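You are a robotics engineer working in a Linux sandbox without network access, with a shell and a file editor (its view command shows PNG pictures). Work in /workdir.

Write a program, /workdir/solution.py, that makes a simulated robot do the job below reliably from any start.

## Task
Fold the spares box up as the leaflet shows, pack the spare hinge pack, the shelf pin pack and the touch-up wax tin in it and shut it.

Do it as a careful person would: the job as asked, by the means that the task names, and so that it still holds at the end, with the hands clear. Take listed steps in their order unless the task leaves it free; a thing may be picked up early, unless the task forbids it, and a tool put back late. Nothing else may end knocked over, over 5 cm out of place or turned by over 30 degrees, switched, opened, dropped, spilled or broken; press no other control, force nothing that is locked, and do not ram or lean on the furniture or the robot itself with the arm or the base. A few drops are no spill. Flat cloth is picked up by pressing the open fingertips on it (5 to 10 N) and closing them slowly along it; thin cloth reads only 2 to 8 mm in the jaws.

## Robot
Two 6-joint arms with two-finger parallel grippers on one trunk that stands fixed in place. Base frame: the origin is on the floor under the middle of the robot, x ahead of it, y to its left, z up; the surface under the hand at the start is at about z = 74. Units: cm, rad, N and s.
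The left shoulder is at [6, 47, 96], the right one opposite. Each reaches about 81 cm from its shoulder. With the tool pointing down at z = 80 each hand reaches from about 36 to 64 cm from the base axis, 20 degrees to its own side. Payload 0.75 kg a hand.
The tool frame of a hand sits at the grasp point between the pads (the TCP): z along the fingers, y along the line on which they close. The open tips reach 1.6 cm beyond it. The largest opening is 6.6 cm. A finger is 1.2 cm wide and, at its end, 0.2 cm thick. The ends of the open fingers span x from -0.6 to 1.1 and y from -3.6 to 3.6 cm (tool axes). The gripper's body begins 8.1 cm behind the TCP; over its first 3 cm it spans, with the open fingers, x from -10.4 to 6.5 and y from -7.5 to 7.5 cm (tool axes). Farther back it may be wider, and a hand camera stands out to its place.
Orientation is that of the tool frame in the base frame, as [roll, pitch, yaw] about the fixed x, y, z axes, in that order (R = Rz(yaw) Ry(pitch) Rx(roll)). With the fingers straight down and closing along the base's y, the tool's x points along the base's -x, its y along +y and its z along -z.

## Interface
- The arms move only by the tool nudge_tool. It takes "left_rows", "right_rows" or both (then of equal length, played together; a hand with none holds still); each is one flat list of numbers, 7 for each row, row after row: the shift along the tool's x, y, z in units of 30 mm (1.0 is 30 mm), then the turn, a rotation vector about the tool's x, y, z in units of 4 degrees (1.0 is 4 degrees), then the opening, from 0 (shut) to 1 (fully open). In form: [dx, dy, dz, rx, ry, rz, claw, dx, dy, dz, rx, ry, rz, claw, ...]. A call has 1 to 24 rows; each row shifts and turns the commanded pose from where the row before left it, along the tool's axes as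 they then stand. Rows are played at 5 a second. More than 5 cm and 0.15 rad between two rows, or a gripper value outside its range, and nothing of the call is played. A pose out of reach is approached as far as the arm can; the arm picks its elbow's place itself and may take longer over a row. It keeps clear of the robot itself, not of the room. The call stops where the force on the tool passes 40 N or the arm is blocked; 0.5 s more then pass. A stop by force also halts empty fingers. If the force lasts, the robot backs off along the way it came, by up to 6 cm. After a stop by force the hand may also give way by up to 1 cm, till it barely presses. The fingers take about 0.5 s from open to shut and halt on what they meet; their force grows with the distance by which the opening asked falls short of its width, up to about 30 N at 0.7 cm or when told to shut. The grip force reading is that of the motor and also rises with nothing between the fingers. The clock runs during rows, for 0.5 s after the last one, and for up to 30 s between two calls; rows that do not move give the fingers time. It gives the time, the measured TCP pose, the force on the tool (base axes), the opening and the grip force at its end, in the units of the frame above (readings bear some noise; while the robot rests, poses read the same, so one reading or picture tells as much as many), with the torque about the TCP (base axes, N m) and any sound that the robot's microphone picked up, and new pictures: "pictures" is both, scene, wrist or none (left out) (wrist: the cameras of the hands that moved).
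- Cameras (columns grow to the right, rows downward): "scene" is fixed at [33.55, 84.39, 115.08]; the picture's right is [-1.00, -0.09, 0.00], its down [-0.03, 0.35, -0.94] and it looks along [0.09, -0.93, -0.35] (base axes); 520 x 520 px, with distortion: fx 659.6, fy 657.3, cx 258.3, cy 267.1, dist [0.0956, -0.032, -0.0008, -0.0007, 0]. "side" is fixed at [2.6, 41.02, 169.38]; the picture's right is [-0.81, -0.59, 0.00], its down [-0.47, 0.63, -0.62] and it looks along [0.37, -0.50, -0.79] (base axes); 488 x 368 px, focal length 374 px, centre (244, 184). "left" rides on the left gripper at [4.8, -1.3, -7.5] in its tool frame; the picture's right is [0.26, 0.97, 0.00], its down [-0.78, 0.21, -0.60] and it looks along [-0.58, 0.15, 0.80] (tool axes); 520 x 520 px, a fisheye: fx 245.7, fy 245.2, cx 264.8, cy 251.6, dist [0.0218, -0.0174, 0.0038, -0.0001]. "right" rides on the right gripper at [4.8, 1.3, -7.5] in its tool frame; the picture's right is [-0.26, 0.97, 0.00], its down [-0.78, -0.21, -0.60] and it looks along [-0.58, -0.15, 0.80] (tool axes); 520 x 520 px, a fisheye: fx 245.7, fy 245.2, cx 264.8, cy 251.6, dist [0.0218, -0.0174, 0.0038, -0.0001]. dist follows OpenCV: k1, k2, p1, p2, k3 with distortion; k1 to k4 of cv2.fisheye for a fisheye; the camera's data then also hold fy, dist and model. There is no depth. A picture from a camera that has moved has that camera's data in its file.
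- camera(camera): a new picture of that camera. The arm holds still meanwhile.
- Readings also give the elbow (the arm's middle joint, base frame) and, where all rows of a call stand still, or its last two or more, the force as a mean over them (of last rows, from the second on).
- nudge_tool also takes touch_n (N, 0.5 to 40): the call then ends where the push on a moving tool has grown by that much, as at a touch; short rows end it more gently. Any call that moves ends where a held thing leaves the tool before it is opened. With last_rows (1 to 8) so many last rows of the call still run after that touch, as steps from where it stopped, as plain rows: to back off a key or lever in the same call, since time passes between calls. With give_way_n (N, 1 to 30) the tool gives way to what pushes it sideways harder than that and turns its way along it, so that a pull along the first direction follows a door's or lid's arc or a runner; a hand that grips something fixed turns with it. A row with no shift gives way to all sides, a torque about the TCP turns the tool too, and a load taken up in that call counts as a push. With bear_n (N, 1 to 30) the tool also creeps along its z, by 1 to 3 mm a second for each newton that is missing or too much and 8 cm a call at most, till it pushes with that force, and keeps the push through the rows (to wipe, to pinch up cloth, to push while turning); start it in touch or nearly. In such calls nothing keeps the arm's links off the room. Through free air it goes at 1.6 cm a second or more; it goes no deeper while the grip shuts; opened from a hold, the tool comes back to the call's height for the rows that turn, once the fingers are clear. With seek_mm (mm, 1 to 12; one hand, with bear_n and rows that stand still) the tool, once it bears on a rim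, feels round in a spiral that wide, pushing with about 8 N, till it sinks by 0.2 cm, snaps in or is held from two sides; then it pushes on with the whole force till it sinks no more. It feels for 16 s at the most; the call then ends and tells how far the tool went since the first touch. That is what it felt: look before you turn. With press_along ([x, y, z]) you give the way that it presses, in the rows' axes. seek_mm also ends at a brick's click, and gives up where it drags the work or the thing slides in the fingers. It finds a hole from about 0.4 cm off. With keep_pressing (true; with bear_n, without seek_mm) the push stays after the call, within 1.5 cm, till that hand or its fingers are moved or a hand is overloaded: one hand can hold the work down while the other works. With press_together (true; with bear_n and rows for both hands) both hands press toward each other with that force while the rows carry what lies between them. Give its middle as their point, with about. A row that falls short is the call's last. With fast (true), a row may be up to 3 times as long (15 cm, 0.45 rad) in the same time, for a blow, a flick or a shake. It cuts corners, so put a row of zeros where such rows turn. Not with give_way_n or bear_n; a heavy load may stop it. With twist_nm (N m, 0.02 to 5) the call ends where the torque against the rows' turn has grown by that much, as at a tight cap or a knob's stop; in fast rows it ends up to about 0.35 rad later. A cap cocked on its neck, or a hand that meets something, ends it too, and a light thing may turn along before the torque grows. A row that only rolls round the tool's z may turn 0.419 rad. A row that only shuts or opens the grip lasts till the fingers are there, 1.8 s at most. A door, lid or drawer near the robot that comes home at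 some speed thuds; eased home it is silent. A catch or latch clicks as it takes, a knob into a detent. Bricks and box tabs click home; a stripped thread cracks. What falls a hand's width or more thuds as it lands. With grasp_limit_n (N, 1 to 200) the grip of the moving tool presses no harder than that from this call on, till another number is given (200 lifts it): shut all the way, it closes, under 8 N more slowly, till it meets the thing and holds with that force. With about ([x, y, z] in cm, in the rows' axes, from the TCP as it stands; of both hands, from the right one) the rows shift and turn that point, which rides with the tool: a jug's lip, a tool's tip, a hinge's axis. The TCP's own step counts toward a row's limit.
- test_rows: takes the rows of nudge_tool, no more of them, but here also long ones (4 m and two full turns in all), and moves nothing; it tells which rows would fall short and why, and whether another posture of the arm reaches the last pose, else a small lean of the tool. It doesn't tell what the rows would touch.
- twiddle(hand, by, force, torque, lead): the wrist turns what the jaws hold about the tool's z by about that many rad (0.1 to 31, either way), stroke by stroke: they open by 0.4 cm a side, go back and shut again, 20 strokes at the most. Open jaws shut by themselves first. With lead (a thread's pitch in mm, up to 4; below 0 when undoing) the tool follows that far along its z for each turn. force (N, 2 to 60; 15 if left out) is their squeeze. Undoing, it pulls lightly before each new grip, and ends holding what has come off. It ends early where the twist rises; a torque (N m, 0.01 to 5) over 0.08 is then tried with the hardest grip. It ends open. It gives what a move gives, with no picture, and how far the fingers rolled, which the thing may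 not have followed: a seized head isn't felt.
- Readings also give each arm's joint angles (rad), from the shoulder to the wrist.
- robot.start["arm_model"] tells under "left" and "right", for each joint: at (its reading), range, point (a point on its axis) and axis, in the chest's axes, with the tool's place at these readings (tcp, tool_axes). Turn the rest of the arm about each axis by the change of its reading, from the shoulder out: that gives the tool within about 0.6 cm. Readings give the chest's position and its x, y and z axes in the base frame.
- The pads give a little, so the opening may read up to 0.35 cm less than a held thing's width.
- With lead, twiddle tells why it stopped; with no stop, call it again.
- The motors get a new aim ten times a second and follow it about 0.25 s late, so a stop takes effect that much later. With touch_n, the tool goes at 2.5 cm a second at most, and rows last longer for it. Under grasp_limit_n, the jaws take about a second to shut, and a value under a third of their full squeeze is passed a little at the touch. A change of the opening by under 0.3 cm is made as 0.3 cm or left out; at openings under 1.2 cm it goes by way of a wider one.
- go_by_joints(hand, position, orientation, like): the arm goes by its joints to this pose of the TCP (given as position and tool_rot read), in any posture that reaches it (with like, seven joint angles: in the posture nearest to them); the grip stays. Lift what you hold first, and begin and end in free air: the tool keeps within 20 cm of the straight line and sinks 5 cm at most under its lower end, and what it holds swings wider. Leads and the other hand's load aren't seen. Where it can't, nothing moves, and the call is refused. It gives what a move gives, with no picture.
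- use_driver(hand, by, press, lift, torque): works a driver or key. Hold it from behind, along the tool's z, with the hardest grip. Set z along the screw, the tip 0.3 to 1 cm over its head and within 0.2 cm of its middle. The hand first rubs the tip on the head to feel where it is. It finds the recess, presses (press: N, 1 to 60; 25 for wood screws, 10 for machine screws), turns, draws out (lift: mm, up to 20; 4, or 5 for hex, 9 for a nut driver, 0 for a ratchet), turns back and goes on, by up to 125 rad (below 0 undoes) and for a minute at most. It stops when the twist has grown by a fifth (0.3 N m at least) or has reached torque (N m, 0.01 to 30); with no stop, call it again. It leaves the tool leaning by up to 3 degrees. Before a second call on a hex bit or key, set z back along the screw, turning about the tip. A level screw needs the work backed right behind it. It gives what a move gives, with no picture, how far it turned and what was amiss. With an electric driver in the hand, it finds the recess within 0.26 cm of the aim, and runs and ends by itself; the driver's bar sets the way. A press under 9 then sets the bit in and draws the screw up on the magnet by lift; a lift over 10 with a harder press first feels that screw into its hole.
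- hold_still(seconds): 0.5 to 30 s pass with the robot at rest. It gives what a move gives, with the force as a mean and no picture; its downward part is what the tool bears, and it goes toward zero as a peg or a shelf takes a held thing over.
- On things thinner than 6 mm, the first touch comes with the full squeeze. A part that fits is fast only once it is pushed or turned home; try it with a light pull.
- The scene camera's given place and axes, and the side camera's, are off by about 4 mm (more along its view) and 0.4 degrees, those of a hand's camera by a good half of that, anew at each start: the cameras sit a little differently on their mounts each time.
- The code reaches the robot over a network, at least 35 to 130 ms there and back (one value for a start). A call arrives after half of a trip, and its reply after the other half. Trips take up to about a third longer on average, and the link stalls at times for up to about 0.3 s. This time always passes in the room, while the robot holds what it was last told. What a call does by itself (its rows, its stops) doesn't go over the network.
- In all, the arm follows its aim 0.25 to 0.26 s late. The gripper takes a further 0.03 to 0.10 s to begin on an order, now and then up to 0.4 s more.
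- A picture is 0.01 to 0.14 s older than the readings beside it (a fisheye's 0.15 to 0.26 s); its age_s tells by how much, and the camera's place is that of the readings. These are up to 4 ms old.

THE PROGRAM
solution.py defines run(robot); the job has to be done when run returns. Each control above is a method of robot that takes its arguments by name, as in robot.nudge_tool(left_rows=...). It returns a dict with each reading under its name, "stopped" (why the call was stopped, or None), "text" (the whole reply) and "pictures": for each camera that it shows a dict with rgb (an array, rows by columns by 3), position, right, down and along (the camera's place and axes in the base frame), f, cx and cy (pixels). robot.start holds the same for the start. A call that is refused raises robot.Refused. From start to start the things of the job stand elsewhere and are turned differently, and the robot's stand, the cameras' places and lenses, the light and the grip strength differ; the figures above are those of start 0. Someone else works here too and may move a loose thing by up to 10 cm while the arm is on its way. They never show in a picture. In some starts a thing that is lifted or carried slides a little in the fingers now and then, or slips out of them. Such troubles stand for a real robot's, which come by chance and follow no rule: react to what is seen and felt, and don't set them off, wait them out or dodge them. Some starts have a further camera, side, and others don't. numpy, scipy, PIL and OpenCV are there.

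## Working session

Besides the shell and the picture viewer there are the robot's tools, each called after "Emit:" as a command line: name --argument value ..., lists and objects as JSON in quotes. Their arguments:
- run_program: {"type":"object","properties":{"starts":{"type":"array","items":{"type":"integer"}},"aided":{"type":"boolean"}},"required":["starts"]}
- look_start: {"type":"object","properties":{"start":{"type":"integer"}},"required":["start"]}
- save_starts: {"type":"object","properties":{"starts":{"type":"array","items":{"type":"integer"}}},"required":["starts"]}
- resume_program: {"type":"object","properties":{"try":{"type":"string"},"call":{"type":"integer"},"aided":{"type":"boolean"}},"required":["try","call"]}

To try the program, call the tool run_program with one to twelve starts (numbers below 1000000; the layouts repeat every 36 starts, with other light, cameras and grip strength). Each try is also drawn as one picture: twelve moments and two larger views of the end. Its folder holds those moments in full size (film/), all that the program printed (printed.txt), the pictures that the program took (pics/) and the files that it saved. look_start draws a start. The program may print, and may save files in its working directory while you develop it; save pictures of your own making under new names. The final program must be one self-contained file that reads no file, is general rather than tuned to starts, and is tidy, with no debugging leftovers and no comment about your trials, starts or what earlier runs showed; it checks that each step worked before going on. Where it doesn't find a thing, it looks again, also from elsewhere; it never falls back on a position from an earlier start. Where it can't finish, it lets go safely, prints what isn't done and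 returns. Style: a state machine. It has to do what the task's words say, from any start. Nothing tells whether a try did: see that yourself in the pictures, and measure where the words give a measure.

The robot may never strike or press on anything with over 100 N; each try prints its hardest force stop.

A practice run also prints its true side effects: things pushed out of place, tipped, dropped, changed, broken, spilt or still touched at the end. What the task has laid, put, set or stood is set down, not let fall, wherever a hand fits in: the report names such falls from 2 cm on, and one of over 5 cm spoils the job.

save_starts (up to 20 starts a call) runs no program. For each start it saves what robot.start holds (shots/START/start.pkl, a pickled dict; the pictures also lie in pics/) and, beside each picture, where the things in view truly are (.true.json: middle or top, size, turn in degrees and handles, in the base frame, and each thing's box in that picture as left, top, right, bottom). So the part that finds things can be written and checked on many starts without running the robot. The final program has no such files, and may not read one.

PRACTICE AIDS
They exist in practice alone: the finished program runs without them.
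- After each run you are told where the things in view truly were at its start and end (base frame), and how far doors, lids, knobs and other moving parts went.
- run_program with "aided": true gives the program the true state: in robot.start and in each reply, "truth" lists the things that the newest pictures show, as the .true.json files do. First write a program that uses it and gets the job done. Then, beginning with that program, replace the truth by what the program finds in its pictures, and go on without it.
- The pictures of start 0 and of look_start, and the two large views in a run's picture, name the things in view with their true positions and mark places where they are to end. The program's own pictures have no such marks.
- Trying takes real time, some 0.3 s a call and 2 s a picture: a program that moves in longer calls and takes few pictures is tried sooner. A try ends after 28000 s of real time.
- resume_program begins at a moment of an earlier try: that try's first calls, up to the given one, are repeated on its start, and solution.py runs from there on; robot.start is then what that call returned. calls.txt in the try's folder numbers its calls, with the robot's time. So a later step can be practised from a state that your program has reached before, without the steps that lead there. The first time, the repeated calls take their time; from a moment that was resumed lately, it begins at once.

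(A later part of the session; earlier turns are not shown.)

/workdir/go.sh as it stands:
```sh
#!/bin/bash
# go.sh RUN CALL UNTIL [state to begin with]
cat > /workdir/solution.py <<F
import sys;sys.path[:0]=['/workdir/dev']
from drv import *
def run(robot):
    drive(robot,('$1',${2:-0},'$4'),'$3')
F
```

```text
truly, parts that move: spares box right lid wing turns from 90 (shut) to 0 (open) degrees: 0 at the start, 0 to 157.3 on the way, 93.7 at the end; spares box lid flap turns from 90 (shut) to 0 (open) degrees: 0 at the start, -13 to 126.7 on the way, 85.7 at the end; spares box lid turns from 90 (shut) to 0 (open) degrees: 0 at the start, -1.4 to 94.1 on the way, 94.1 at the end; spares box right front ear turns from 90 (shut) to 0 (open) degrees: -0 at the start, -67 to 136.9 on the way, 89.6 at the end; spares box right side turns from 90 (shut) to 0 (open) degrees: 0 at the start, 0 to 157.4 on the way, 89.8 at the end; spares box right back ear turns from 90 (shut) to 0 (open) degrees: 0 at the start, -67 to 146.2 on the way, 89.5 at the end; spares box back wall turns from 90 (shut) to 0 (open) degrees: -0 at the start, -0.4 to 90.5 on the way, 87.7 at the end; spares box left lid wing turns from 90 (shut) to 0 (open) degrees: 0 at the start, 0 to 157.6 on the way, 93.1 at the end

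start 129: the program ran to its end; ended at 2074 s after 980 calls; force stops 1, the hardest at 40 N; side effects: none; picture: runs/108_start129/film.png
truly, at the start (base frame, cm): spares box middle [43.3, -15.3, 74.1], turned 0.0 degrees; spare hinge pack middle [41.5, -50.3, 75.2], turned -21.0 degrees; spares box inside top [43.3, -15.1, 74.3], turned 0.0 degrees; shelf pin pack middle [64.9, -24.6, 75.1], turned -37.0 degrees; touch-up wax tin middle [32.6, 30.1, 75.2], turned -53.0 degrees; spares box left lid wing middle [32.1, 7.2, 74.1], turned to 0.0 degrees (shut 90.0, open 0.0); spares box left back ear middle [31.0, -4.0, 74.1], turned to 0.0 degrees (shut 90.0, open 0.0); spares box lid middle [43.3, 6.8, 74.1], turned to 0.0 degrees (shut 90.0, open 0.0); spares box back wall middle [43.3, -4.0, 74.1], turned to -0.0 degrees (shut 90.0, open 0.0); spares box left front ear middle [31.0, -26.6, 74.1], turned to -0.0 degrees (shut 90.0, open 0.0); spares box wall top middle [43.3, -29.6, 74.1], turned to -0.0 degrees (shut 90.0, open 0.0); spares box inner wall middle [43.3, -32.6, 74.1], turned to -0.0 degrees (shut 90.0, open 0.0); spares box front wall middle [43.3, -26.6, 74.1], turned to -0.0 degrees (shut 90.0, open 0.0); spares box lid flap middle [43.3, 17.2, 74.1], turned to 0.0 degrees (shut 90.0, open 0.0); spares box left side middle [31.0, -15.3, 74.1], turned to 0.0 degrees (shut 90.0, open 0.0); spares box right lid wing middle [54.6, 7.1, 74.1], turned to 0.0 degrees (shut 90.0, open 0.0)
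truly, at the end (base frame, cm): spares box middle [36.9, -6.9, 74.1], turned 0.0 degrees; spare hinge pack middle [40.4, -6.8, 75.5], turned 90.0 degrees; spares box inside top [36.9, -6.8, 74.3], turned 0.0 degrees; shelf pin pack middle [33.2, -10.5, 75.4], turned 91.0 degrees; touch-up wax tin middle [32.9, -3.3, 75.5], turned -57.0 degrees; spares box wall top middle [37.0, -15.3, 79.5], turned to 80.2 degrees (shut 90.0, open 0.0); spares box left front ear middle [30.2, -15.3, 76.8], turned to 89.6 degrees (shut 90.0, open 0.0); spares box front wall middle [37.0, -15.6, 76.8], turned to 89.6 degrees (shut 90.0, open 0.0); spares box inner wall middle [37.0, -14.9, 77.0], turned to 98.9 degrees (shut 90.0, open 0.0); spares box lid flap middle [37.0, -14.5, 76.9], turned to 86.3 degrees (shut 90.0, open 0.0); spares box lid middle [36.9, -6.2, 79.3], turned to 93.5 degrees (shut 90.0, open 0.0); spares box left side middle [27.3, -7.0, 76.8], turned to 89.7 degrees (shut 90.0, open 0.0); spares box left lid wing middle [27.8, -6.6, 77.2], turned to 90.7 degrees (shut 90.0, open 0.0); spares box right lid wing middle [45.9, -6.5, 77.2], turned to 97.0 degrees (shut 90.0, open 0.0); spares box right side middle [46.6, -6.9, 76.8], turned to 89.5 degrees (shut 90.0, open 0.0); spares box left back ear middle [30.2, 1.4, 76.8], turned to 89.5 degrees (shut 90.0, open 0.0)
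truly, parts that move: spares box left lid wing turns from 90 (shut) to 0 (open) degrees: 0 at the start, 0 to 152.2 on the way, 90.7 at the end; spares box left back ear turns from 90 (shut) to 0 (open) degrees: 0 at the start, -51.8 to 146.4 on the way, 89.5 at the end; spares box lid turns from 90 (shut) to 0 (open) degrees: 0 at the start, -2.2 to 93.5 on the way, 93.5 at the end; spares box back wall turns from 90 (shut) to 0 (open) degrees: -0 at the start, -0.2 to 90.5 on the way, 87.7 at the end; spares box left front ear turns from 90 (shut) to 0 (open) degrees: -0 at the start, -51.8 to 143.6 on the way, 89.6 at the end; spares box wall top turns from 90 (shut) to 0 (open) degrees: -0 at the start, -0 to 102.6 on the way, 80.2 at the end; spares box inner wall turns from 90 (shut) to 0 (open) degrees: -0 at the start, -0 to 110 on the way, 98.9 at the end; spares box front wall turns from 90 (shut) to 0 (open) degrees: -0 at the start, -0.7 to 90.5 on the way, 89.6 at the end
back_wall: stopped in row 1 (right hand): the force on the tool passed its limit at 40 N (the readings are from after the stop); the commanded pose is now the measured one

start 130: the program ran to its end; ended at 2072 s after 927 calls; force stops 0; side effects: none; picture: runs/108_start130/film.png
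truly, at the start (base frame, cm): spares box middle [32.3, 0.8, 74.1], turned 7.0 degrees; spare hinge pack middle [55.3, -32.1, 75.2], turned 63.0 degrees; spares box inside top [32.3, 0.9, 74.3], turned 7.0 degrees; shelf pin pack middle [36.8, -28.2, 75.1], turned 85.0 degrees; touch-up wax tin middle [47.7, 35.8, 75.2], turned 12.0 degrees; spares box right back ear middle [43.1, 13.5, 74.1], turned to 0.0 degrees (shut 90.0, open 0.0); spares box back wall middle [30.8, 12.0, 74.1], turned to -0.0 degrees (shut 90.0, open 0.0); spares box right lid wing middle [40.6, 24.5, 74.1], turned to 0.0 degrees (shut 90.0, open 0.0); spares box right side middle [44.5, 2.3, 74.1], turned to 0.0 degrees (shut 90.0, open 0.0); spares box lid middle [29.5, 22.7, 74.1], turned to 0.0 degrees (shut 90.0, open 0.0); spares box inner wall middle [34.5, -16.3, 74.1], turned to -0.0 degrees (shut 90.0, open 0.0); spares box wall top middle [34.1, -13.4, 74.1], turned to -0.0 degrees (shut 90.0, open 0.0); spares box front wall middle [33.7, -10.5, 74.1], turned to -0.0 degrees (shut 90.0, open 0.0); spares box right front ear middle [45.9, -8.8, 74.1], turned to -0.0 degrees (shut 90.0, open 0.0); spares box left back ear middle [18.7, 10.4, 74.1], turned to 0.0 degrees (shut 90.0, open 0.0); spares box lid flap middle [28.2, 33.0, 74.1], turned to 0.0 degrees (shut 90.0, open 0.0)
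truly, at the end (base frame, cm): spares box middle [38.6, -4.8, 74.1], turned 0.0 degrees; spare hinge pack middle [42.3, -4.3, 75.5], turned 90.0 degrees; spares box inside top [38.6, -4.6, 74.3], turned 0.0 degrees; shelf pin pack middle [34.7, -8.1, 75.4], turned -89.0 degrees; touch-up wax tin middle [34.6, -1.1, 75.5], turned -60.0 degrees; spares box wall top middle [38.6, -13.1, 79.5], turned to 78.8 degrees (shut 90.0, open 0.0); spares box left front ear middle [31.9, -13.1, 76.8], turned to 89.6 degrees (shut 90.0, open 0.0); spares box front wall middle [38.6, -13.4, 76.8], turned to 89.6 degrees (shut 90.0, open 0.0); spares box inner wall middle [38.6, -12.7, 77.0], turned to 100.3 degrees (shut 90.0, open 0.0); spares box lid flap middle [38.6, -12.3, 76.8], turned to 86.0 degrees (shut 90.0, open 0.0); spares box right front ear middle [45.3, -13.1, 76.8], turned to 89.6 degrees (shut 90.0, open 0.0); spares box left side middle [28.9, -4.7, 76.8], turned to 89.5 degrees (shut 90.0, open 0.0); spares box left lid wing middle [29.5, -4.3, 77.1], turned to 92.7 degrees (shut 90.0, open 0.0); spares box lid middle [38.6, -4.1, 79.2], turned to 93.8 degrees (shut 90.0, open 0.0); spares box left back ear middle [31.9, 3.6, 76.8], turned to 89.5 degrees (shut 90.0, open 0.0); spares box back wall middle [38.6, 4.0, 76.8], turned to 87.9 degrees (shut 90.0, open 0.0)
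truly, parts that move: spares box right back ear turns from 90 (shut) to 0 (open) degrees: 0 at the start, -27.9 to 139.8 on the way, 89.6 at the end; spares box back wall turns from 90 (shut) to 0 (open) degrees: -0 at the start, -0.4 to 90.5 on the way, 87.9 at the end; spares box right lid wing turns from 90 (shut) to 0 (open) degrees: 0 at the start, 0 to 153 on the way, 90.5 at the end; spares box right side turns from 90 (shut) to 0 (open) degrees: 0 at the start, 0 to 146.6 on the way, 89.5 at the end; spares box lid turns from 90 (shut) to 0 (open) degrees: 0 at the start, -1.6 to 93.8 on the way, 93.8 at the end; spares box inner wall turns from 90 (shut) to 0 (open) degrees: -0 at the start, -0 to 109.4 on the way, 100.3 at the end; spares box wall top turns from 90 (shut) to 0 (open) degrees: -0 at the start, -0.3 to 91.9 on the way, 78.8 at the end; spares box front wall turns from 90 (shut) to 0 (open) degrees: -0 at the start, -0.3 to 90.5 on the way, 89.6 at the end

start 131: the program ran to its end; ended at 1970 s after 913 calls; force stops 0; side effects: none; picture: runs/108_start131/film.png
truly, at the start (base frame, cm): spares box middle [34.3, -10.2, 74.1], turned -25.0 degrees; spare hinge pack middle [51.5, -36.9, 75.2], turned -121.0 degrees; spares box inside top [34.3, -10.0, 74.3], turned -25.0 degrees; shelf pin pack middle [36.0, -37.3, 75.1], turned 76.0 degrees; touch-up wax tin middle [37.8, 32.5, 75.2], turned 141.0 degrees; spares box back wall middle [39.0, 0.1, 74.1], turned to -0.0 degrees (shut 90.0, open 0.0); spares box left back ear middle [27.8, 5.2, 74.1], turned to 0.0 degrees (shut 90.0, open 0.0); spares box lid middle [43.6, 9.9, 74.1], turned to 0.0 degrees (shut 90.0, open 0.0); spares box left lid wing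 middle [33.5, 14.9, 74.1], turned to 0.0 degrees (shut 90.0, open 0.0); spares box left side middle [23.1, -5.0, 74.1], turned to 0.0 degrees (shut 90.0, open 0.0); spares box right back ear middle [50.2, -5.2, 74.1], turned to 0.0 degrees (shut 90.0, open 0.0); spares box right lid wing middle [53.9, 5.5, 74.1], turned to 0.0 degrees (shut 90.0, open 0.0); spares box lid flap middle [47.9, 19.3, 74.1], turned to 0.0 degrees (shut 90.0, open 0.0); spares box right side middle [45.4, -15.4, 74.1], turned to 0.0 degrees (shut 90.0, open 0.0); spares box front wall middle [29.5, -20.4, 74.1], turned to -0.0 degrees (shut 90.0, open 0.0); spares box left front ear middle [18.4, -15.2, 74.1], turned to -0.0 degrees (shut 90.0, open 0.0)
truly, at the end (base frame, cm): spares box middle [39.5, -4.8, 74.1], turned 1.0 degrees; spare hinge pack middle [43.2, -4.6, 75.5], turned -89.0 degrees; spares box inside top [39.5, -4.6, 74.3], turned 1.0 degrees; shelf pin pack middle [35.6, -8.1, 75.4], turned 90.0 degrees; touch-up wax tin middle [35.8, -1.1, 75.5], turned 145.0 degrees; spares box wall top middle [39.6, -13.1, 79.5], turned to 82.3 degrees (shut 90.0, open 0.0); spares box left front ear middle [32.9, -13.2, 76.8], turned to 89.6 degrees (shut 90.0, open 0.0); spares box front wall middle [39.6, -13.4, 76.8], turned to 89.5 degrees (shut 90.0, open 0.0); spares box inner wall middle [39.6, -12.7, 76.9], turned to 96.9 degrees (shut 90.0, open 0.0); spares box lid flap middle [39.6, -12.3, 76.7], turned to 85.7 degrees (shut 90.0, open 0.0); spares box right front ear middle [46.4, -13.0, 76.8], turned to 89.6 degrees (shut 90.0, open 0.0); spares box left side middle [29.9, -4.9, 76.8], turned to 89.6 degrees (shut 90.0, open 0.0); spares box left lid wing middle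 [30.4, -4.5, 77.1], turned to 91.9 degrees (shut 90.0, open 0.0); spares box lid middle [39.5, -4.1, 79.2], turned to 94.1 degrees (shut 90.0, open 0.0); spares box left back ear middle [32.7, 3.5, 76.8], turned to 89.5 degrees (shut 90.0, open 0.0); spares box back wall middle [39.4, 4.0, 76.8], turned to 87.7 degrees (shut 90.0, open 0.0)
truly, parts that move: spares box back wall turns from 90 (shut) to 0 (open) degrees: -0 at the start, -0.2 to 90.5 on the way, 87.7 at the end; spares box left back ear turns from 90 (shut) to 0 (open) degrees: 0 at the start, -59.8 to 142.6 on the way, 89.5 at the end; spares box lid turns from 90 (shut) to 0 (open) degrees: 0 at the start, -1.6 to 94.1 on the way, 94.1 at the end; spares box left lid wing turns from 90 (shut) to 0 (open) degrees: 0 at the start, 0 to 155.2 on the way, 91.9 at the end; spares box left side turns from 90 (shut) to 0 (open) degrees: 0 at the start, 0 to 155.1 on the way, 89.6 at the end; spares box right back ear turns from 90 (shut) to 0 (open) degrees: 0 at the start, -65.3 to 150.5 on the way, 89.5 at the end; spares box right lid wing turns from 90 (shut) to 0 (open) degrees: 0 at the start, 0 to 152.4 on the way, 90.3 at the end; spares box lid flap turns from 90 (shut) to 0 (open) degrees: 0 at the start, -12.6 to 127.6 on the way, 85.7 at the end
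```

View /workdir/runs/108_start124/film.png

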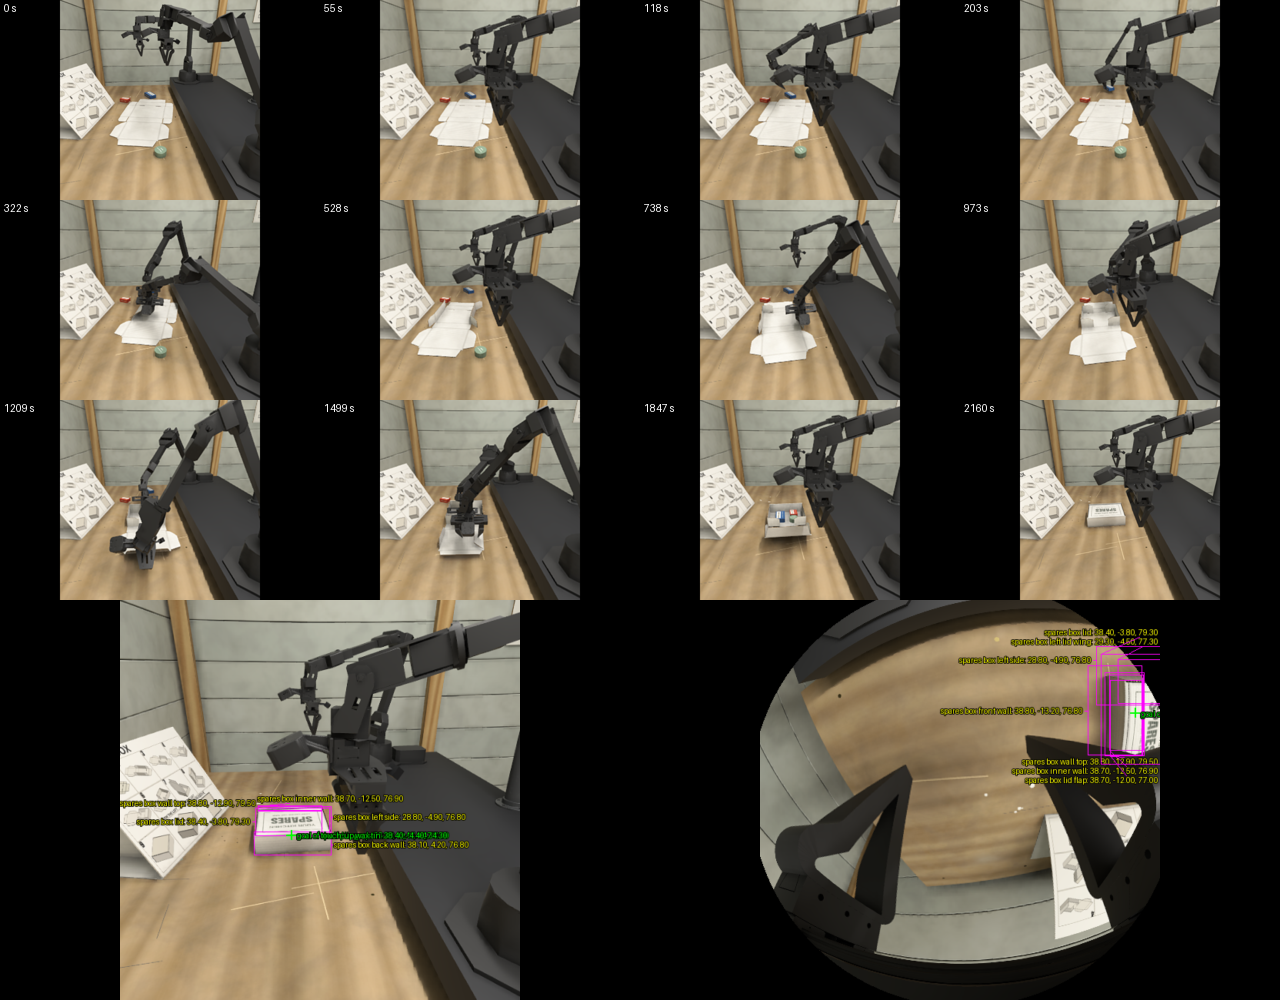

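```bash
cd /workdir; ls runs/108_start121
```

```text
calls.txt
film
film.png
pics
printed.txt
solution.py
```

```bash
cd /workdir; for s in 121 129; do grep -n -i "stop" runs/108_start$s/calls.txt | cut -c1-300 | head -3; done; head -5 runs/108_start121/calls.txt | cut -c1-300; sed -n 1,110p src/e_moves.py
```

```text
1 0.8 s go_by_joints
2 1.6 s go_by_joints
3 4.5 s nudge_tool
4 6.1 s nudge_tool
5 7.3 s nudge_tool


# ---------------------------------------------------------------------------------- moves
# Each move takes the box as last seen and a hand, and begins and ends in free air. `end` is -1 for
# the hand that works from the front wall's end of the box and 1 for the one at the lid's end.

DOUBLED = 1.7       # the front wall and the inner wall count as folded together under this thickness


def raised(pose, height):
    """The pose with its tips at this height over the table."""
    return pose._replace(p=np.array([*pose.p[:2], TABLE + height]))


def drawn_back(pose, by):
    return pose._replace(p=pose.p - by * pose.R[:, 2])


def press(box, hand, end, v, lean, force=18., u=0., z=CARD):
    """Puts the shut fingertips on the card and keeps pressing. It ends in touch."""
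    pose = box.hand(u, v, z + .6 * sin(lean), (0, -end), lean)
    pose = pose._replace(R=pose.R @ hand.easing(pose))
    hand.go(pose._replace(p=pose.p + 8 * Z))
    hand.go(pose._replace(p=pose.p + Z), step=1.5, rest=0)
    hand.go(pose, step=.3, rest=0)
    hand.bear(-force * Z)


def clamp(box, hand, end, u, v, lean):
    """Grips a standing side at its foot and keeps pressing it on the table. It ends in touch."""
    def at(height, w):
        return box.hand(9.65 * u, v, height + .6 * sin(lean), (0, -end), lean, w)

    hand.go(at(8, 4.5))
    hand.go(at(1.2, 4.5), step=1.5, rest=0)
    hand.go(at(.8, 4.5), at(.8, 0), grasp_limit_n=200)
    hand.go(at(CARD, 0), step=.3, rest=0)
    hand.bear(-16 * Z)


def let_go(hand):
    """Ends a press or a clamp."""
    hand.bear(0 * Z)
    if hand.width > .1:
        hand.grip(3)
    hand.shift(9 * Z, step=1.5, rest=0)


def waypoints(box, place):
    far = max(np.linalg.norm((place - box.place)[:2]) / 1.2, abs(place[2] - box.place[2]) / 3, 1)
    return [box.moved(box.place + t * (place - box.place)) for t in span(0, 1, 1 / far)]


def drag(box, hand, place, end, v, lean):
    """Shifts the box under the fingertips; this can't turn it."""
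    press(box, hand, end, v, lean, 10)
    way = np.array([*(place - box.place)[:2], 0])
    hand.load = -10 * Z + 5 * unit(way)
    hand.shift(way + .4 * unit(way), step=.7, rest=2)
    hand.settle(unit(way), .25)
    hand.relax()
    hand.bear(0 * Z)
    hand.shift(9 * Z, step=1.5, rest=0)


def slide(box, hand, place, u, v, camera, lean):
    """Takes a standing wall by its faces and slides the box to a place."""
    hand.go(box.hand(u, v, 9, camera, lean, 4.5))
    hand.go(box.hand(u, v, 3, camera, lean, 4.5), step=1.2, rest=0)
    hand.grip(0, rest=2, grasp_limit_n=200)
    hand.play([stop.hand(u, v, 3, camera, lean) for stop in waypoints(box, place)], rest=2)
    hand.grip(3.5)
    hand.shift(6 * Z, step=1.5, rest=0)


def prise(box, hand, name, camera, along, dip, top):
    """Pins the card beside a crease with one finger, and prises the panel up with the other.

    Rolled back by `dip` degrees, the hand has one tip on the card and the other on the table;
    from there it rolls on to `top`. The jaws close only a little, in case the card slips out.
    Near its shoulder the arm is stiffer, and is asked for less.
    """
    cut, rest = Section(box, name, camera, along), box[name]
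    edge = cut.length * cos(rest) + CARD / 2 * sin(rest)
    above = cut.hand(cut.at(1.5, 8), 0, OPEN)
    hand.go(above)
    hand.go(*(cut.hand(cut.at(edge + .55, z), -6, OPEN, 1) for z in (8, 1.5)), step=1.2, rest=0)
    hand.go(cut.hand(cut.at(edge + .55, .7), -6, OPEN, 1), step=.4)
    hand.settle(cut.out, .2)
    hand.go(*(cut.hand(cut.at(edge + x, z), -6, OPEN, 1) for x, z in ((.55, -.1), (-.2, 0))), step=.25, rest=2)
    pivot = cut.at((hand.pose.p - cut.origin) @ cut.out - OPEN / 2, .2)
    hand.relax()
    hand.load = -np.interp(np.linalg.norm((pivot - hand.shoulder)[:2]), (25, 35, 46), (14, 22, 28)) * Z
    pinch = [cut.hand(pivot, roll, OPEN - .1, -1)._replace(w=w) for roll, w in
             ((-dip, 6.2), (-dip, 6.2), (.4 - dip, 5.8), (.9 - dip, 5.8), (0, 5.4), (2, 5.4))]
    hand.play([cut.hand(pivot, -dip, OPEN, -1)] * 5 + pinch, rest=0, grasp_limit_n=10)
    w = hand.width
    least = w - .5 - top / 24
    hand.play([cut.hand(pivot + .15 * sin(roll) * Z, roll, w, -1)._replace(w=least) for roll in span(2, top, 4.2)])
    if hand.width > least + .2 and hand.squeeze > 1.5:
        hand.play([cut.hand(pivot, roll, w, -1)._replace(w=hand.width - .6) for roll in span(top, .36 * top, 6)],
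                  rest=0)
        hand.relax()
        hand.play([hand.aim] * 2 + [hand.aim._replace(w=OPEN)] * 2, rest=0)
    hand.relax()
    hand.shift(2 * Z, step=.6, rest=0)
    hand.go(above, step=1.5, rest=0)


def fold_over(box, hand, name, camera, along, lean, top, dwell):
```

```bash
cd /workdir; ./go.sh 0 0 none
```

```text
(no output)
```

Emit:
run_program --starts '[132,133,134,135,136,137,138,139,140,141,142,143]' --aided true

```text
start 132: the program ran to its end; ended at 1995 s after 951 calls; force stops 0; side effects: none; picture: runs/109_start132/film.png
truly, at the start (base frame, cm): spares box middle [35.6, -7.6, 74.1], turned -4.0 degrees; spare hinge pack middle [59.3, -30.2, 75.2], turned -140.0 degrees; spares box inside top [35.6, -7.4, 74.3], turned -4.0 degrees; shelf pin pack middle [38.6, -55.0, 75.1], turned 3.0 degrees; touch-up wax tin middle [46.1, 37.6, 75.2], turned -54.0 degrees; spares box back wall middle [36.3, 3.7, 74.1], turned to -0.0 degrees (shut 90.0, open 0.0); spares box left back ear middle [24.1, 4.5, 74.1], turned to 0.0 degrees (shut 90.0, open 0.0); spares box lid middle [37.0, 14.5, 74.1], turned to 0.0 degrees (shut 90.0, open 0.0); spares box right back ear middle [48.6, 2.9, 74.1], turned to 0.0 degrees (shut 90.0, open 0.0); spares box left lid wing middle [25.8, 15.6, 74.1], turned to 0.0 degrees (shut 90.0, open 0.0); spares box left side middle [23.3, -6.8, 74.1], turned to 0.0 degrees (shut 90.0, open 0.0); spares box right lid wing middle [48.3, 14.1, 74.1], turned to 0.0 degrees (shut 90.0, open 0.0); spares box right side middle [47.9, -8.4, 74.1], turned to 0.0 degrees (shut 90.0, open 0.0); spares box lid flap middle [37.7, 24.8, 74.1], turned to 0.0 degrees (shut 90.0, open 0.0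); spares box front wall middle [34.9, -18.9, 74.1], turned to -0.0 degrees (shut 90.0, open 0.0); box leaflet middle [64.0, 0.5, 87.3], turned -90.0 degrees
truly, at the end (base frame, cm): spares box middle [36.8, -7.6, 74.1], turned -8.0 degrees; spare hinge pack middle [59.7, -30.0, 75.2], turned -141.0 degrees; spares box inside top [36.8, -7.5, 74.3], turned -8.0 degrees; shelf pin pack middle [38.6, -55.0, 75.1], turned 3.0 degrees; touch-up wax tin middle [46.1, 37.6, 75.2], turned -54.0 degrees; spares box lid flap middle [41.1, 23.1, 78.0], turned to 63.7 degrees (shut 90.0, open 0.0); spares box wall top middle [35.6, -15.9, 79.5], turned to 81.4 degrees (shut 90.0, open 0.0); spares box left lid wing middle [30.9, 15.7, 77.4], turned to 93.4 degrees (shut 90.0, open 0.0); spares box front wall middle [35.5, -16.2, 76.8], turned to 89.5 degrees (shut 90.0, open 0.0); spares box inner wall middle [35.6, -15.5, 76.9], turned to 97.8 degrees (shut 90.0, open 0.0); spares box left front ear middle [28.9, -14.9, 76.8], turned to 89.6 degrees (shut 90.0, open 0.0); spares box right front ear middle [42.3, -16.8, 76.9], turned to 89.6 degrees (shut 90.0, open 0.0); spares box lid middle [39.9, 14.2, 75.3], turned to -0.8 degrees (shut 90.0, open 0.0); spares box right lid wing middle [48.8, 13.1, 77.4], turned to 95.2 degrees (shut 90.0, open 0.0); spares box left side middle [27.2, -6.3, 76.8], turned to 89.8 degrees (shut 90.0, open 0.0); spares box right side middle [46.4, -9.0, 76.8], turned to 88.8 degrees (shut 90.0, open 0.0)
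truly, parts that move: spares box back wall turns from 90 (shut) to 0 (open) degrees: -0 at the start, -0.8 to 86.4 on the way, 5.4 at the end; spares box left back ear turns from 90 (shut) to 0 (open) degrees: 0 at the start, -50.3 to 144.9 on the way, 85.6 at the end; spares box lid turns from 90 (shut) to 0 (open) degrees: 0 at the start, -1.5 to 8.9 on the way, -0.8 at the end; spares box right back ear turns from 90 (shut) to 0 (open) degrees: 0 at the start, -27.9 to 147 on the way, 87.1 at the end; spares box left lid wing turns from 90 (shut) to 0 (open) degrees: 0 at the start, 0 to 156 on the way, 93.4 at the end; spares box left side turns from 90 (shut) to 0 (open) degrees: 0 at the start, 0 to 152.3 on the way, 89.8 at the end; spares box right lid wing turns from 90 (shut) to 0 (open) degrees: 0 at the start, 0 to 159.2 on the way, 95.2 at the end; spares box right side turns from 90 (shut) to 0 (open) degrees: 0 at the start, 0 to 146.6 on the way, 88.8 at the end
pack: no free way for the right hand to [41. -8. 75.]
pack: no free way for the right hand to [41. -8. 75.]
pack: no free way for the right hand to [41. -8. 75.]
pack: no free way for the right hand to [41. -8. 75.]
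pack: no free way for the right hand to [41. -8. 75.]
pack: no free way for the right hand to [ 60. -30.  84.]
Not done: pack, lift lid, shut, tuck, check
END 951 143 gap 176

start 133: the program ran to its end; ended at 1739 s after 811 calls; force stops 0; side effects: none; picture: runs/109_start133/film.png
truly, at the start (base frame, cm): spares box middle [39.7, -10.0, 74.1], turned 2.0 degrees; spare hinge pack middle [57.3, -30.9, 75.2], turned -109.0 degrees; spares box inside top [39.7, -9.9, 74.3], turned 2.0 degrees; shelf pin pack middle [33.1, -39.2, 75.1], turned -139.0 degrees; touch-up wax tin middle [39.7, 35.9, 75.2], turned -72.0 degrees; spares box lid middle [39.0, 12.1, 74.1], turned to 0.0 degrees (shut 90.0, open 0.0); spares box left lid wing middle [27.8, 12.1, 74.1], turned to 0.0 degrees (shut 90.0, open 0.0); spares box back wall middle [39.3, 1.3, 74.1], turned to -0.0 degrees (shut 90.0, open 0.0); spares box left back ear middle [27.0, 0.9, 74.1], turned to 0.0 degrees (shut 90.0, open 0.0); spares box lid flap middle [38.8, 22.4, 74.1], turned to 0.0 degrees (shut 90.0, open 0.0); spares box wall top middle [40.1, -24.3, 74.1], turned to -0.0 degrees (shut 90.0, open 0.0); spares box front wall middle [40.0, -21.4, 74.1], turned to -0.0 degrees (shut 90.0, open 0.0); spares box right lid wing middle [50.3, 12.7, 74.1], turned to 0.0 degrees (shut 90.0, open 0.0); spares box inner wall middle [40.1, -27.3, 74.1], turned to -0.0 degrees (shut 90.0, open 0.0); spares box left front ear middle [27.7, -21.6, 74.1], turned to -0.0 degrees (shut 90.0, open 0.0); spares box right back ear middle [51.6, 1.6, 74.1], turned to 0.0 degrees (shut 90.0, open 0.0)
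truly, at the end (base frame, cm): spares box middle [40.0, -6.4, 74.1], turned 2.0 degrees; spare hinge pack middle [43.5, -6.2, 75.5], turned -88.0 degrees; spares box inside top [40.0, -6.2, 74.3], turned 2.0 degrees; shelf pin pack middle [36.3, -9.7, 75.4], turned -87.0 degrees; touch-up wax tin middle [36.1, -3.1, 75.5], turned -124.0 degrees; spares box wall top middle [40.4, -14.7, 79.5], turned to 82.0 degrees (shut 90.0, open 0.0); spares box left front ear middle [33.6, -15.0, 76.8], turned to 89.6 degrees (shut 90.0, open 0.0); spares box front wall middle [40.4, -15.0, 76.8], turned to 89.5 degrees (shut 90.0, open 0.0); spares box inner wall middle [40.4, -14.3, 76.9], turned to 97.1 degrees (shut 90.0, open 0.0); spares box lid flap middle [40.3, -13.9, 76.8], turned to 86.1 degrees (shut 90.0, open 0.0); spares box right front ear middle [47.1, -14.4, 76.8], turned to 89.6 degrees (shut 90.0, open 0.0); spares box left side middle [30.4, -6.7, 76.8], turned to 89.8 degrees (shut 90.0, open 0.0); spares box left lid wing middle [30.9, -6.3, 77.2], turned to 92.7 degrees (shut 90.0, open 0.0); spares box lid middle [40.0, -5.7, 79.2], turned to 93.7 degrees (shut 90.0, open 0.0); spares box right lid wing middle [49.0, -5.6, 77.2], turned to 95.3 degrees (shut 90.0, open 0.0); spares box right side middle [49.7, -6.0, 76.8], turned to 89.5 degrees (shut 90.0, open 0.0)
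truly, parts that move: spares box lid turns from 90 (shut) to 0 (open) degrees: 0 at the start, -1.6 to 93.7 on the way, 93.7 at the end; spares box left lid wing turns from 90 (shut) to 0 (open) degrees: 0 at the start, 0 to 155.5 on the way, 92.7 at the end; spares box back wall turns from 90 (shut) to 0 (open) degrees: -0 at the start, -0.1 to 90.5 on the way, 87.7 at the end; spares box left back ear turns from 90 (shut) to 0 (open) degrees: 0 at the start, -61.1 to 147.3 on the way, 89.5 at the end; spares box lid flap turns from 90 (shut) to 0 (open) degrees: 0 at the start, -11.9 to 128.5 on the way, 86.1 at the end; spares box wall top turns from 90 (shut) to 0 (open) degrees: -0 at the start, -0 to 107.3 on the way, 82 at the end; spares box front wall turns from 90 (shut) to 0 (open) degrees: -0 at the start, -0.2 to 89.9 on the way, 89.5 at the end; spares box right lid wing turns from 90 (shut) to 0 (open) degrees: 0 at the start, 0 to 160.8 on the way, 95.3 at the end
END 811 118 gap -1

start 134: the program ran to its end; ended at 2056 s after 948 calls; force stops 0; side effects: none; picture: runs/109_start134/film.png
truly, at the start (base frame, cm): spares box middle [41.3, -7.9, 74.1], turned -6.0 degrees; spare hinge pack middle [65.9, -29.5, 75.2], turned -57.0 degrees; spares box inside top [41.3, -7.8, 74.3], turned -6.0 degrees; shelf pin pack middle [45.3, -33.3, 75.1], turned 172.0 degrees; touch-up wax tin middle [31.9, 32.6, 75.2], turned 162.0 degrees; spares box inner wall middle [39.5, -25.1, 74.1], turned to -0.0 degrees (shut 90.0, open 0.0); spares box wall top middle [39.8, -22.2, 74.1], turned to -0.0 degrees (shut 90.0, open 0.0); spares box left back ear middle [30.3, 4.6, 74.1], turned to 0.0 degrees (shut 90.0, open 0.0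); spares box front wall middle [40.1, -19.2, 74.1], turned to -0.0 degrees (shut 90.0, open 0.0); spares box left lid wing middle [32.5, 15.6, 74.1], turned to 0.0 degrees (shut 90.0, open 0.0); spares box back wall middle [42.5, 3.3, 74.1], turned to -0.0 degrees (shut 90.0, open 0.0); spares box lid middle [43.6, 14.1, 74.1], turned to 0.0 degrees (shut 90.0, open 0.0); spares box left front ear middle [27.9, -17.8, 74.1], turned to -0.0 degrees (shut 90.0, open 0.0); spares box right front ear middle [52.4, -20.4, 74.1], turned to -0.0 degrees (shut 90.0, open 0.0); spares box left side middle [29.1, -6.6, 74.1], turned to 0.0 degrees (shut 90.0, open 0.0); spares box lid flap middle [44.7, 24.4, 74.1], turned to 0.0 degrees (shut 90.0, open 0.0)
truly, at the end (base frame, cm): spares box middle [38.1, -4.3, 74.1], turned 1.0 degrees; spare hinge pack middle [41.6, -3.9, 75.5], turned 91.0 degrees; spares box inside top [38.1, -4.1, 74.3], turned 1.0 degrees; shelf pin pack middle [34.2, -7.7, 75.4], turned -88.0 degrees; touch-up wax tin middle [34.1, -0.3, 75.5], turned 155.0 degrees; spares box wall top middle [38.2, -12.6, 79.5], turned to 82.3 degrees (shut 90.0, open 0.0); spares box left front ear middle [31.4, -12.7, 76.8], turned to 89.6 degrees (shut 90.0, open 0.0); spares box front wall middle [38.2, -13.0, 76.8], turned to 89.5 degrees (shut 90.0, open 0.0); spares box inner wall middle [38.2, -12.3, 76.9], turned to 96.9 degrees (shut 90.0, open 0.0); spares box lid flap middle [38.2, -11.8, 76.8], turned to 86.2 degrees (shut 90.0, open 0.0); spares box left side middle [28.4, -4.4, 76.8], turned to 89.8 degrees (shut 90.0, open 0.0); spares box left lid wing middle [29.0, -4.0, 77.2], turned to 92.7 degrees (shut 90.0, open 0.0); spares box lid middle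 [38.1, -3.6, 79.2], turned to 93.7 degrees (shut 90.0, open 0.0); spares box left back ear middle [31.2, 4.0, 76.8], turned to 89.5 degrees (shut 90.0, open 0.0); spares box back wall middle [38.0, 4.5, 76.8], turned to 87.9 degrees (shut 90.0, open 0.0); spares box right back ear middle [44.7, 4.1, 76.8], turned to 89.5 degrees (shut 90.0, open 0.0)
truly, parts that move: spares box inner wall turns from 90 (shut) to 0 (open) degrees: -0 at the start, -0 to 109.7 on the way, 96.9 at the end; spares box wall top turns from 90 (shut) to 0 (open) degrees: -0 at the start, -0 to 106.4 on the way, 82.3 at the end; spares box left back ear turns from 90 (shut) to 0 (open) degrees: 0 at the start, -69.6 to 149.6 on the way, 89.5 at the end; spares box front wall turns from 90 (shut) to 0 (open) degrees: -0 at the start, -0.4 to 90.5 on the way, 89.5 at the end; spares box left lid wing turns from 90 (shut) to 0 (open) degrees: 0 at the start, 0 to 155.7 on the way, 92.7 at the end; spares box back wall turns from 90 (shut) to 0 (open) degrees: -0 at the start, -0.4 to 90.5 on the way, 87.9 at the end; spares box lid turns from 90 (shut) to 0 (open) degrees: 0 at the start, -1.5 to 93.7 on the way, 93.7 at the end; spares box left front ear turns from 90 (shut) to 0 (open) degrees: -0 at the start, -69.6 to 139 on the way, 89.6 at the end
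END 948 140 gap -1

start 135: the program ran to its end; ended at 1984 s after 920 calls; force stops 1, the hardest at 40 N; side effects: none; picture: runs/109_start135/film.png
truly, at the start (base frame, cm): spares box middle [40.8, 0.4, 74.1], turned -4.0 degrees; spare hinge pack middle [48.2, -32.6, 75.2], turned -168.0 degrees; spares box inside top [40.9, 0.5, 74.3], turned -4.0 degrees; shelf pin pack middle [29.2, -29.3, 75.1], turned -116.0 degrees; touch-up wax tin middle [56.6, 37.1, 75.2], turned -66.0 degrees; spares box left back ear middle [29.4, 12.5, 74.1], turned to 0.0 degrees (shut 90.0, open 0.0); spares box back wall middle [41.7, 11.7, 74.1], turned to -0.0 degrees (shut 90.0, open 0.0); spares box left lid wing middle [31.3, 23.6, 74.1], turned to 0.0 degrees (shut 90.0, open 0.0); spares box left side middle [28.6, 1.3, 74.1], turned to 0.0 degrees (shut 90.0, open 0.0); spares box inner wall middle [39.6, -16.8, 74.1], turned to -0.0 degrees (shut 90.0, open 0.0); spares box lid middle [42.5, 22.4, 74.1], turned to 0.0 degrees (shut 90.0, open 0.0); spares box wall top middle [39.8, -13.9, 74.1], turned to -0.0 degrees (shut 90.0, open 0.0); spares box front wall middle [40.0, -10.9, 74.1], turned to -0.0 degrees (shut 90.0, open 0.0); spares box left front ear middle [27.7, -9.9, 74.1], turned to -0.0 degrees (shut 90.0, open 0.0); spares box right back ear middle [54.0, 10.7, 74.1], turned to 0.0 degrees (shut 90.0, open 0.0); spares box right front ear middle [52.3, -11.8, 74.1], turned to -0.0 degrees (shut 90.0, open 0.0)
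truly, at the end (base frame, cm): spares box middle [37.9, -7.8, 74.1], turned -8.0 degrees; spare hinge pack middle [41.6, -8.5, 75.5], turned -98.0 degrees; spares box inside top [38.0, -7.6, 74.3], turned -8.0 degrees; shelf pin pack middle [33.7, -10.7, 75.4], turned -98.0 degrees; touch-up wax tin middle [34.6, -3.2, 75.5], turned -154.0 degrees; spares box wall top middle [36.8, -16.0, 79.5], turned to 82.7 degrees (shut 90.0, open 0.0); spares box front wall middle [36.7, -16.4, 76.8], turned to 89.5 degrees (shut 90.0, open 0.0); spares box left front ear middle [30.1, -15.1, 76.8], turned to 89.6 degrees (shut 90.0, open 0.0); spares box inner wall middle [36.8, -15.7, 76.9], turned to 96.4 degrees (shut 90.0, open 0.0); spares box lid flap middle [36.9, -15.2, 76.6], turned to 85.3 degrees (shut 90.0, open 0.0); spares box right front ear middle [43.4, -17.0, 76.8], turned to 89.6 degrees (shut 90.0, open 0.0); spares box lid middle [38.0, -7.1, 79.1], turned to 94.5 degrees (shut 90.0, open 0.0); spares box left side middle [28.4, -6.4, 76.8], turned to 89.7 degrees (shut 90.0, open 0.0); spares box left lid wing middle [28.9, -6.0, 77.0], turned to 91.1 degrees (shut 90.0, open 0.0); spares box right side middle [47.5, -9.1, 76.8], turned to 89.6 degrees (shut 90.0, open 0.0); spares box right lid wing middle [46.9, -8.6, 77.1], turned to 95.1 degrees (shut 90.0, open 0.0)
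truly, parts that move: spares box left back ear turns from 90 (shut) to 0 (open) degrees: 0 at the start, -61.1 to 145.2 on the way, 89.5 at the end; spares box back wall turns from 90 (shut) to 0 (open) degrees: -0 at the start, -0.1 to 90.5 on the way, 87.8 at the end; spares box left lid wing turns from 90 (shut) to 0 (open) degrees: 0 at the start, 0 to 153 on the way, 91.1 at the end; spares box left side turns from 90 (shut) to 0 (open) degrees: 0 at the start, 0 to 155.5 on the way, 89.7 at the end; spares box inner wall turns from 90 (shut) to 0 (open) degrees: -0 at the start, -0 to 106 on the way, 96.4 at the end; spares box lid turns from 90 (shut) to 0 (open) degrees: 0 at the start, -4 to 94.5 on the way, 94.5 at the end; spares box wall top turns from 90 (shut) to 0 (open) degrees: -0 at the start, -0 to 100.8 on the way, 82.7 at the end; spares box front wall turns from 90 (shut) to 0 (open) degrees: -0 at the start, -0.4 to 89.9 on the way, 89.5 at the end
sides: stopped in row 7 (right hand): the force on the tool passed its limit at 40 N (the readings are from after the stop); the commanded pose is now the measured one
END 920 136 gap -2

start 136: the program ran to its end; ended at 2480 s after 1122 calls; force stops 0; side effects: none; picture: runs/109_start136/film.png
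truly, at the start (base frame, cm): spares box middle [35.5, -9.3, 74.1], turned -4.0 degrees; spare hinge pack middle [50.3, -45.3, 75.2], turned 134.0 degrees; spares box inside top [35.5, -9.2, 74.3], turned -4.0 degrees; shelf pin pack middle [30.2, -36.9, 75.1], turned -112.0 degrees; touch-up wax tin middle [58.2, 34.5, 75.2], turned 99.0 degrees; spares box inner wall middle [34.3, -26.5, 74.1], turned to -0.0 degrees (shut 90.0, open 0.0); spares box wall top middle [34.5, -23.6, 74.1], turned to -0.0 degrees (shut 90.0, open 0.0); spares box left back ear middle [24.0, 2.8, 74.1], turned to 0.0 degrees (shut 90.0, open 0.0); spares box back wall middle [36.3, 2.0, 74.1], turned to -0.0 degrees (shut 90.0, open 0.0); spares box front wall middle [34.7, -20.6, 74.1], turned to -0.0 degrees (shut 90.0, open 0.0); spares box right front ear middle [47.0, -21.4, 74.1], turned to -0.0 degrees (shut 90.0, open 0.0); spares box left side middle [23.2, -8.5, 74.1], turned to 0.0 degrees (shut 90.0, open 0.0); spares box left lid wing middle [25.8, 13.9, 74.1], turned to 0.0 degrees (shut 90.0, open 0.0); spares box lid middle [37.0, 12.8, 74.1], turned to 0.0 degrees (shut 90.0, open 0.0); spares box right back ear middle [48.6, 1.1, 74.1], turned to 0.0 degrees (shut 90.0, open 0.0); spares box left front ear middle [22.5, -19.7, 74.1], turned to -0.0 degrees (shut 90.0, open 0.0)
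truly, at the end (base frame, cm): spares box middle [37.9, -7.7, 74.1], turned -4.0 degrees; spare hinge pack middle [41.5, -7.8, 75.5], turned -93.0 degrees; spares box inside top [38.0, -7.5, 74.3], turned -4.0 degrees; shelf pin pack middle [33.9, -10.9, 75.4], turned -93.0 degrees; touch-up wax tin middle [34.3, -4.1, 75.5], turned 31.0 degrees; spares box wall top middle [37.4, -16.0, 79.5], turned to 82.0 degrees (shut 90.0, open 0.0); spares box left front ear middle [30.7, -15.6, 76.8], turned to 89.6 degrees (shut 90.0, open 0.0); spares box front wall middle [37.4, -16.3, 76.8], turned to 89.5 degrees (shut 90.0, open 0.0); spares box inner wall middle [37.4, -15.6, 76.9], turned to 97.2 degrees (shut 90.0, open 0.0); spares box lid flap middle [37.5, -15.2, 76.7], turned to 85.8 degrees (shut 90.0, open 0.0); spares box right front ear middle [44.1, -16.4, 76.8], turned to 89.6 degrees (shut 90.0, open 0.0); spares box lid middle [38.0, -7.0, 79.2], turned to 94.1 degrees (shut 90.0, open 0.0); spares box left side middle [28.3, -7.1, 76.8], turned to 89.8 degrees (shut 90.0, open 0.0); spares box left lid wing middle [28.9, -6.7, 77.1], turned to 94.0 degrees (shut 90.0, open 0.0); spares box right side middle [47.6, -8.3, 76.8], turned to 89.6 degrees (shut 90.0, open 0.0); spares box right lid wing middle [47.1, -7.8, 77.1], turned to 92.0 degrees (shut 90.0, open 0.0)
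truly, parts that move: spares box inner wall turns from 90 (shut) to 0 (open) degrees: -0 at the start, -1.2 to 109.6 on the way, 97.2 at the end; spares box wall top turns from 90 (shut) to 0 (open) degrees: -0 at the start, -0 to 109 on the way, 82 at the end; spares box left back ear turns from 90 (shut) to 0 (open) degrees: 0 at the start, -62.8 to 147.3 on the way, 89.5 at the end; spares box back wall turns from 90 (shut) to 0 (open) degrees: -0 at the start, -0.9 to 90.5 on the way, 87.9 at the end; spares box front wall turns from 90 (shut) to 0 (open) degrees: -0 at the start, -0.4 to 90.5 on the way, 89.5 at the end; spares box right front ear turns from 90 (shut) to 0 (open) degrees: -0 at the start, -28.6 to 150.6 on the way, 89.6 at the end; spares box left side turns from 90 (shut) to 0 (open) degrees: 0 at the start, 0 to 156 on the way, 89.8 at the end; spares box left lid wing turns from 90 (shut) to 0 (open) degrees: 0 at the start, 0 to 157.9 on the way, 94 at the end
crease_inner_wall: no free way for the left hand to [ 38. -18.  83.]
END 1122 168 gap -2

start 137: the program ran to its end; ended at 2638 s after 1103 calls; force stops 0; side effects: none; picture: runs/109_start137/film.png
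truly, at the start (base frame, cm): spares box middle [37.7, -8.2, 74.1], turned 24.0 degrees; spare hinge pack middle [42.0, -37.6, 75.2], turned -15.0 degrees; spares box inside top [37.6, -8.0, 74.3], turned 24.0 degrees; shelf pin pack middle [36.9, -47.5, 75.1], turned -21.0 degrees; touch-up wax tin middle [57.3, 35.6, 75.2], turned -146.0 degrees; spares box back wall middle [33.0, 2.1, 74.1], turned to -0.0 degrees (shut 90.0, open 0.0); spares box right back ear middle [44.2, 7.1, 74.1], turned to 0.0 degrees (shut 90.0, open 0.0); spares box left front ear middle [31.1, -23.5, 74.1], turned to -0.0 degrees (shut 90.0, open 0.0); spares box inner wall middle [44.8, -23.9, 74.1], turned to -0.0 degrees (shut 90.0, open 0.0); spares box wall top middle [43.6, -21.3, 74.1], turned to -0.0 degrees (shut 90.0, open 0.0); spares box front wall middle [42.3, -18.5, 74.1], turned to -0.0 degrees (shut 90.0, open 0.0); spares box lid middle [28.6, 12.0, 74.1], turned to 0.0 degrees (shut 90.0, open 0.0); spares box left back ear middle [21.8, -3.0, 74.1], turned to 0.0 degrees (shut 90.0, open 0.0); spares box right side middle [48.9, -3.1, 74.1], turned to 0.0 degrees (shut 90.0, open 0.0); spares box right lid wing middle [38.7, 16.9, 74.1], turned to 0.0 degrees (shut 90.0, open 0.0); spares box left side middle [26.4, -13.3, 74.1], turned to 0.0 degrees (shut 90.0, open 0.0)
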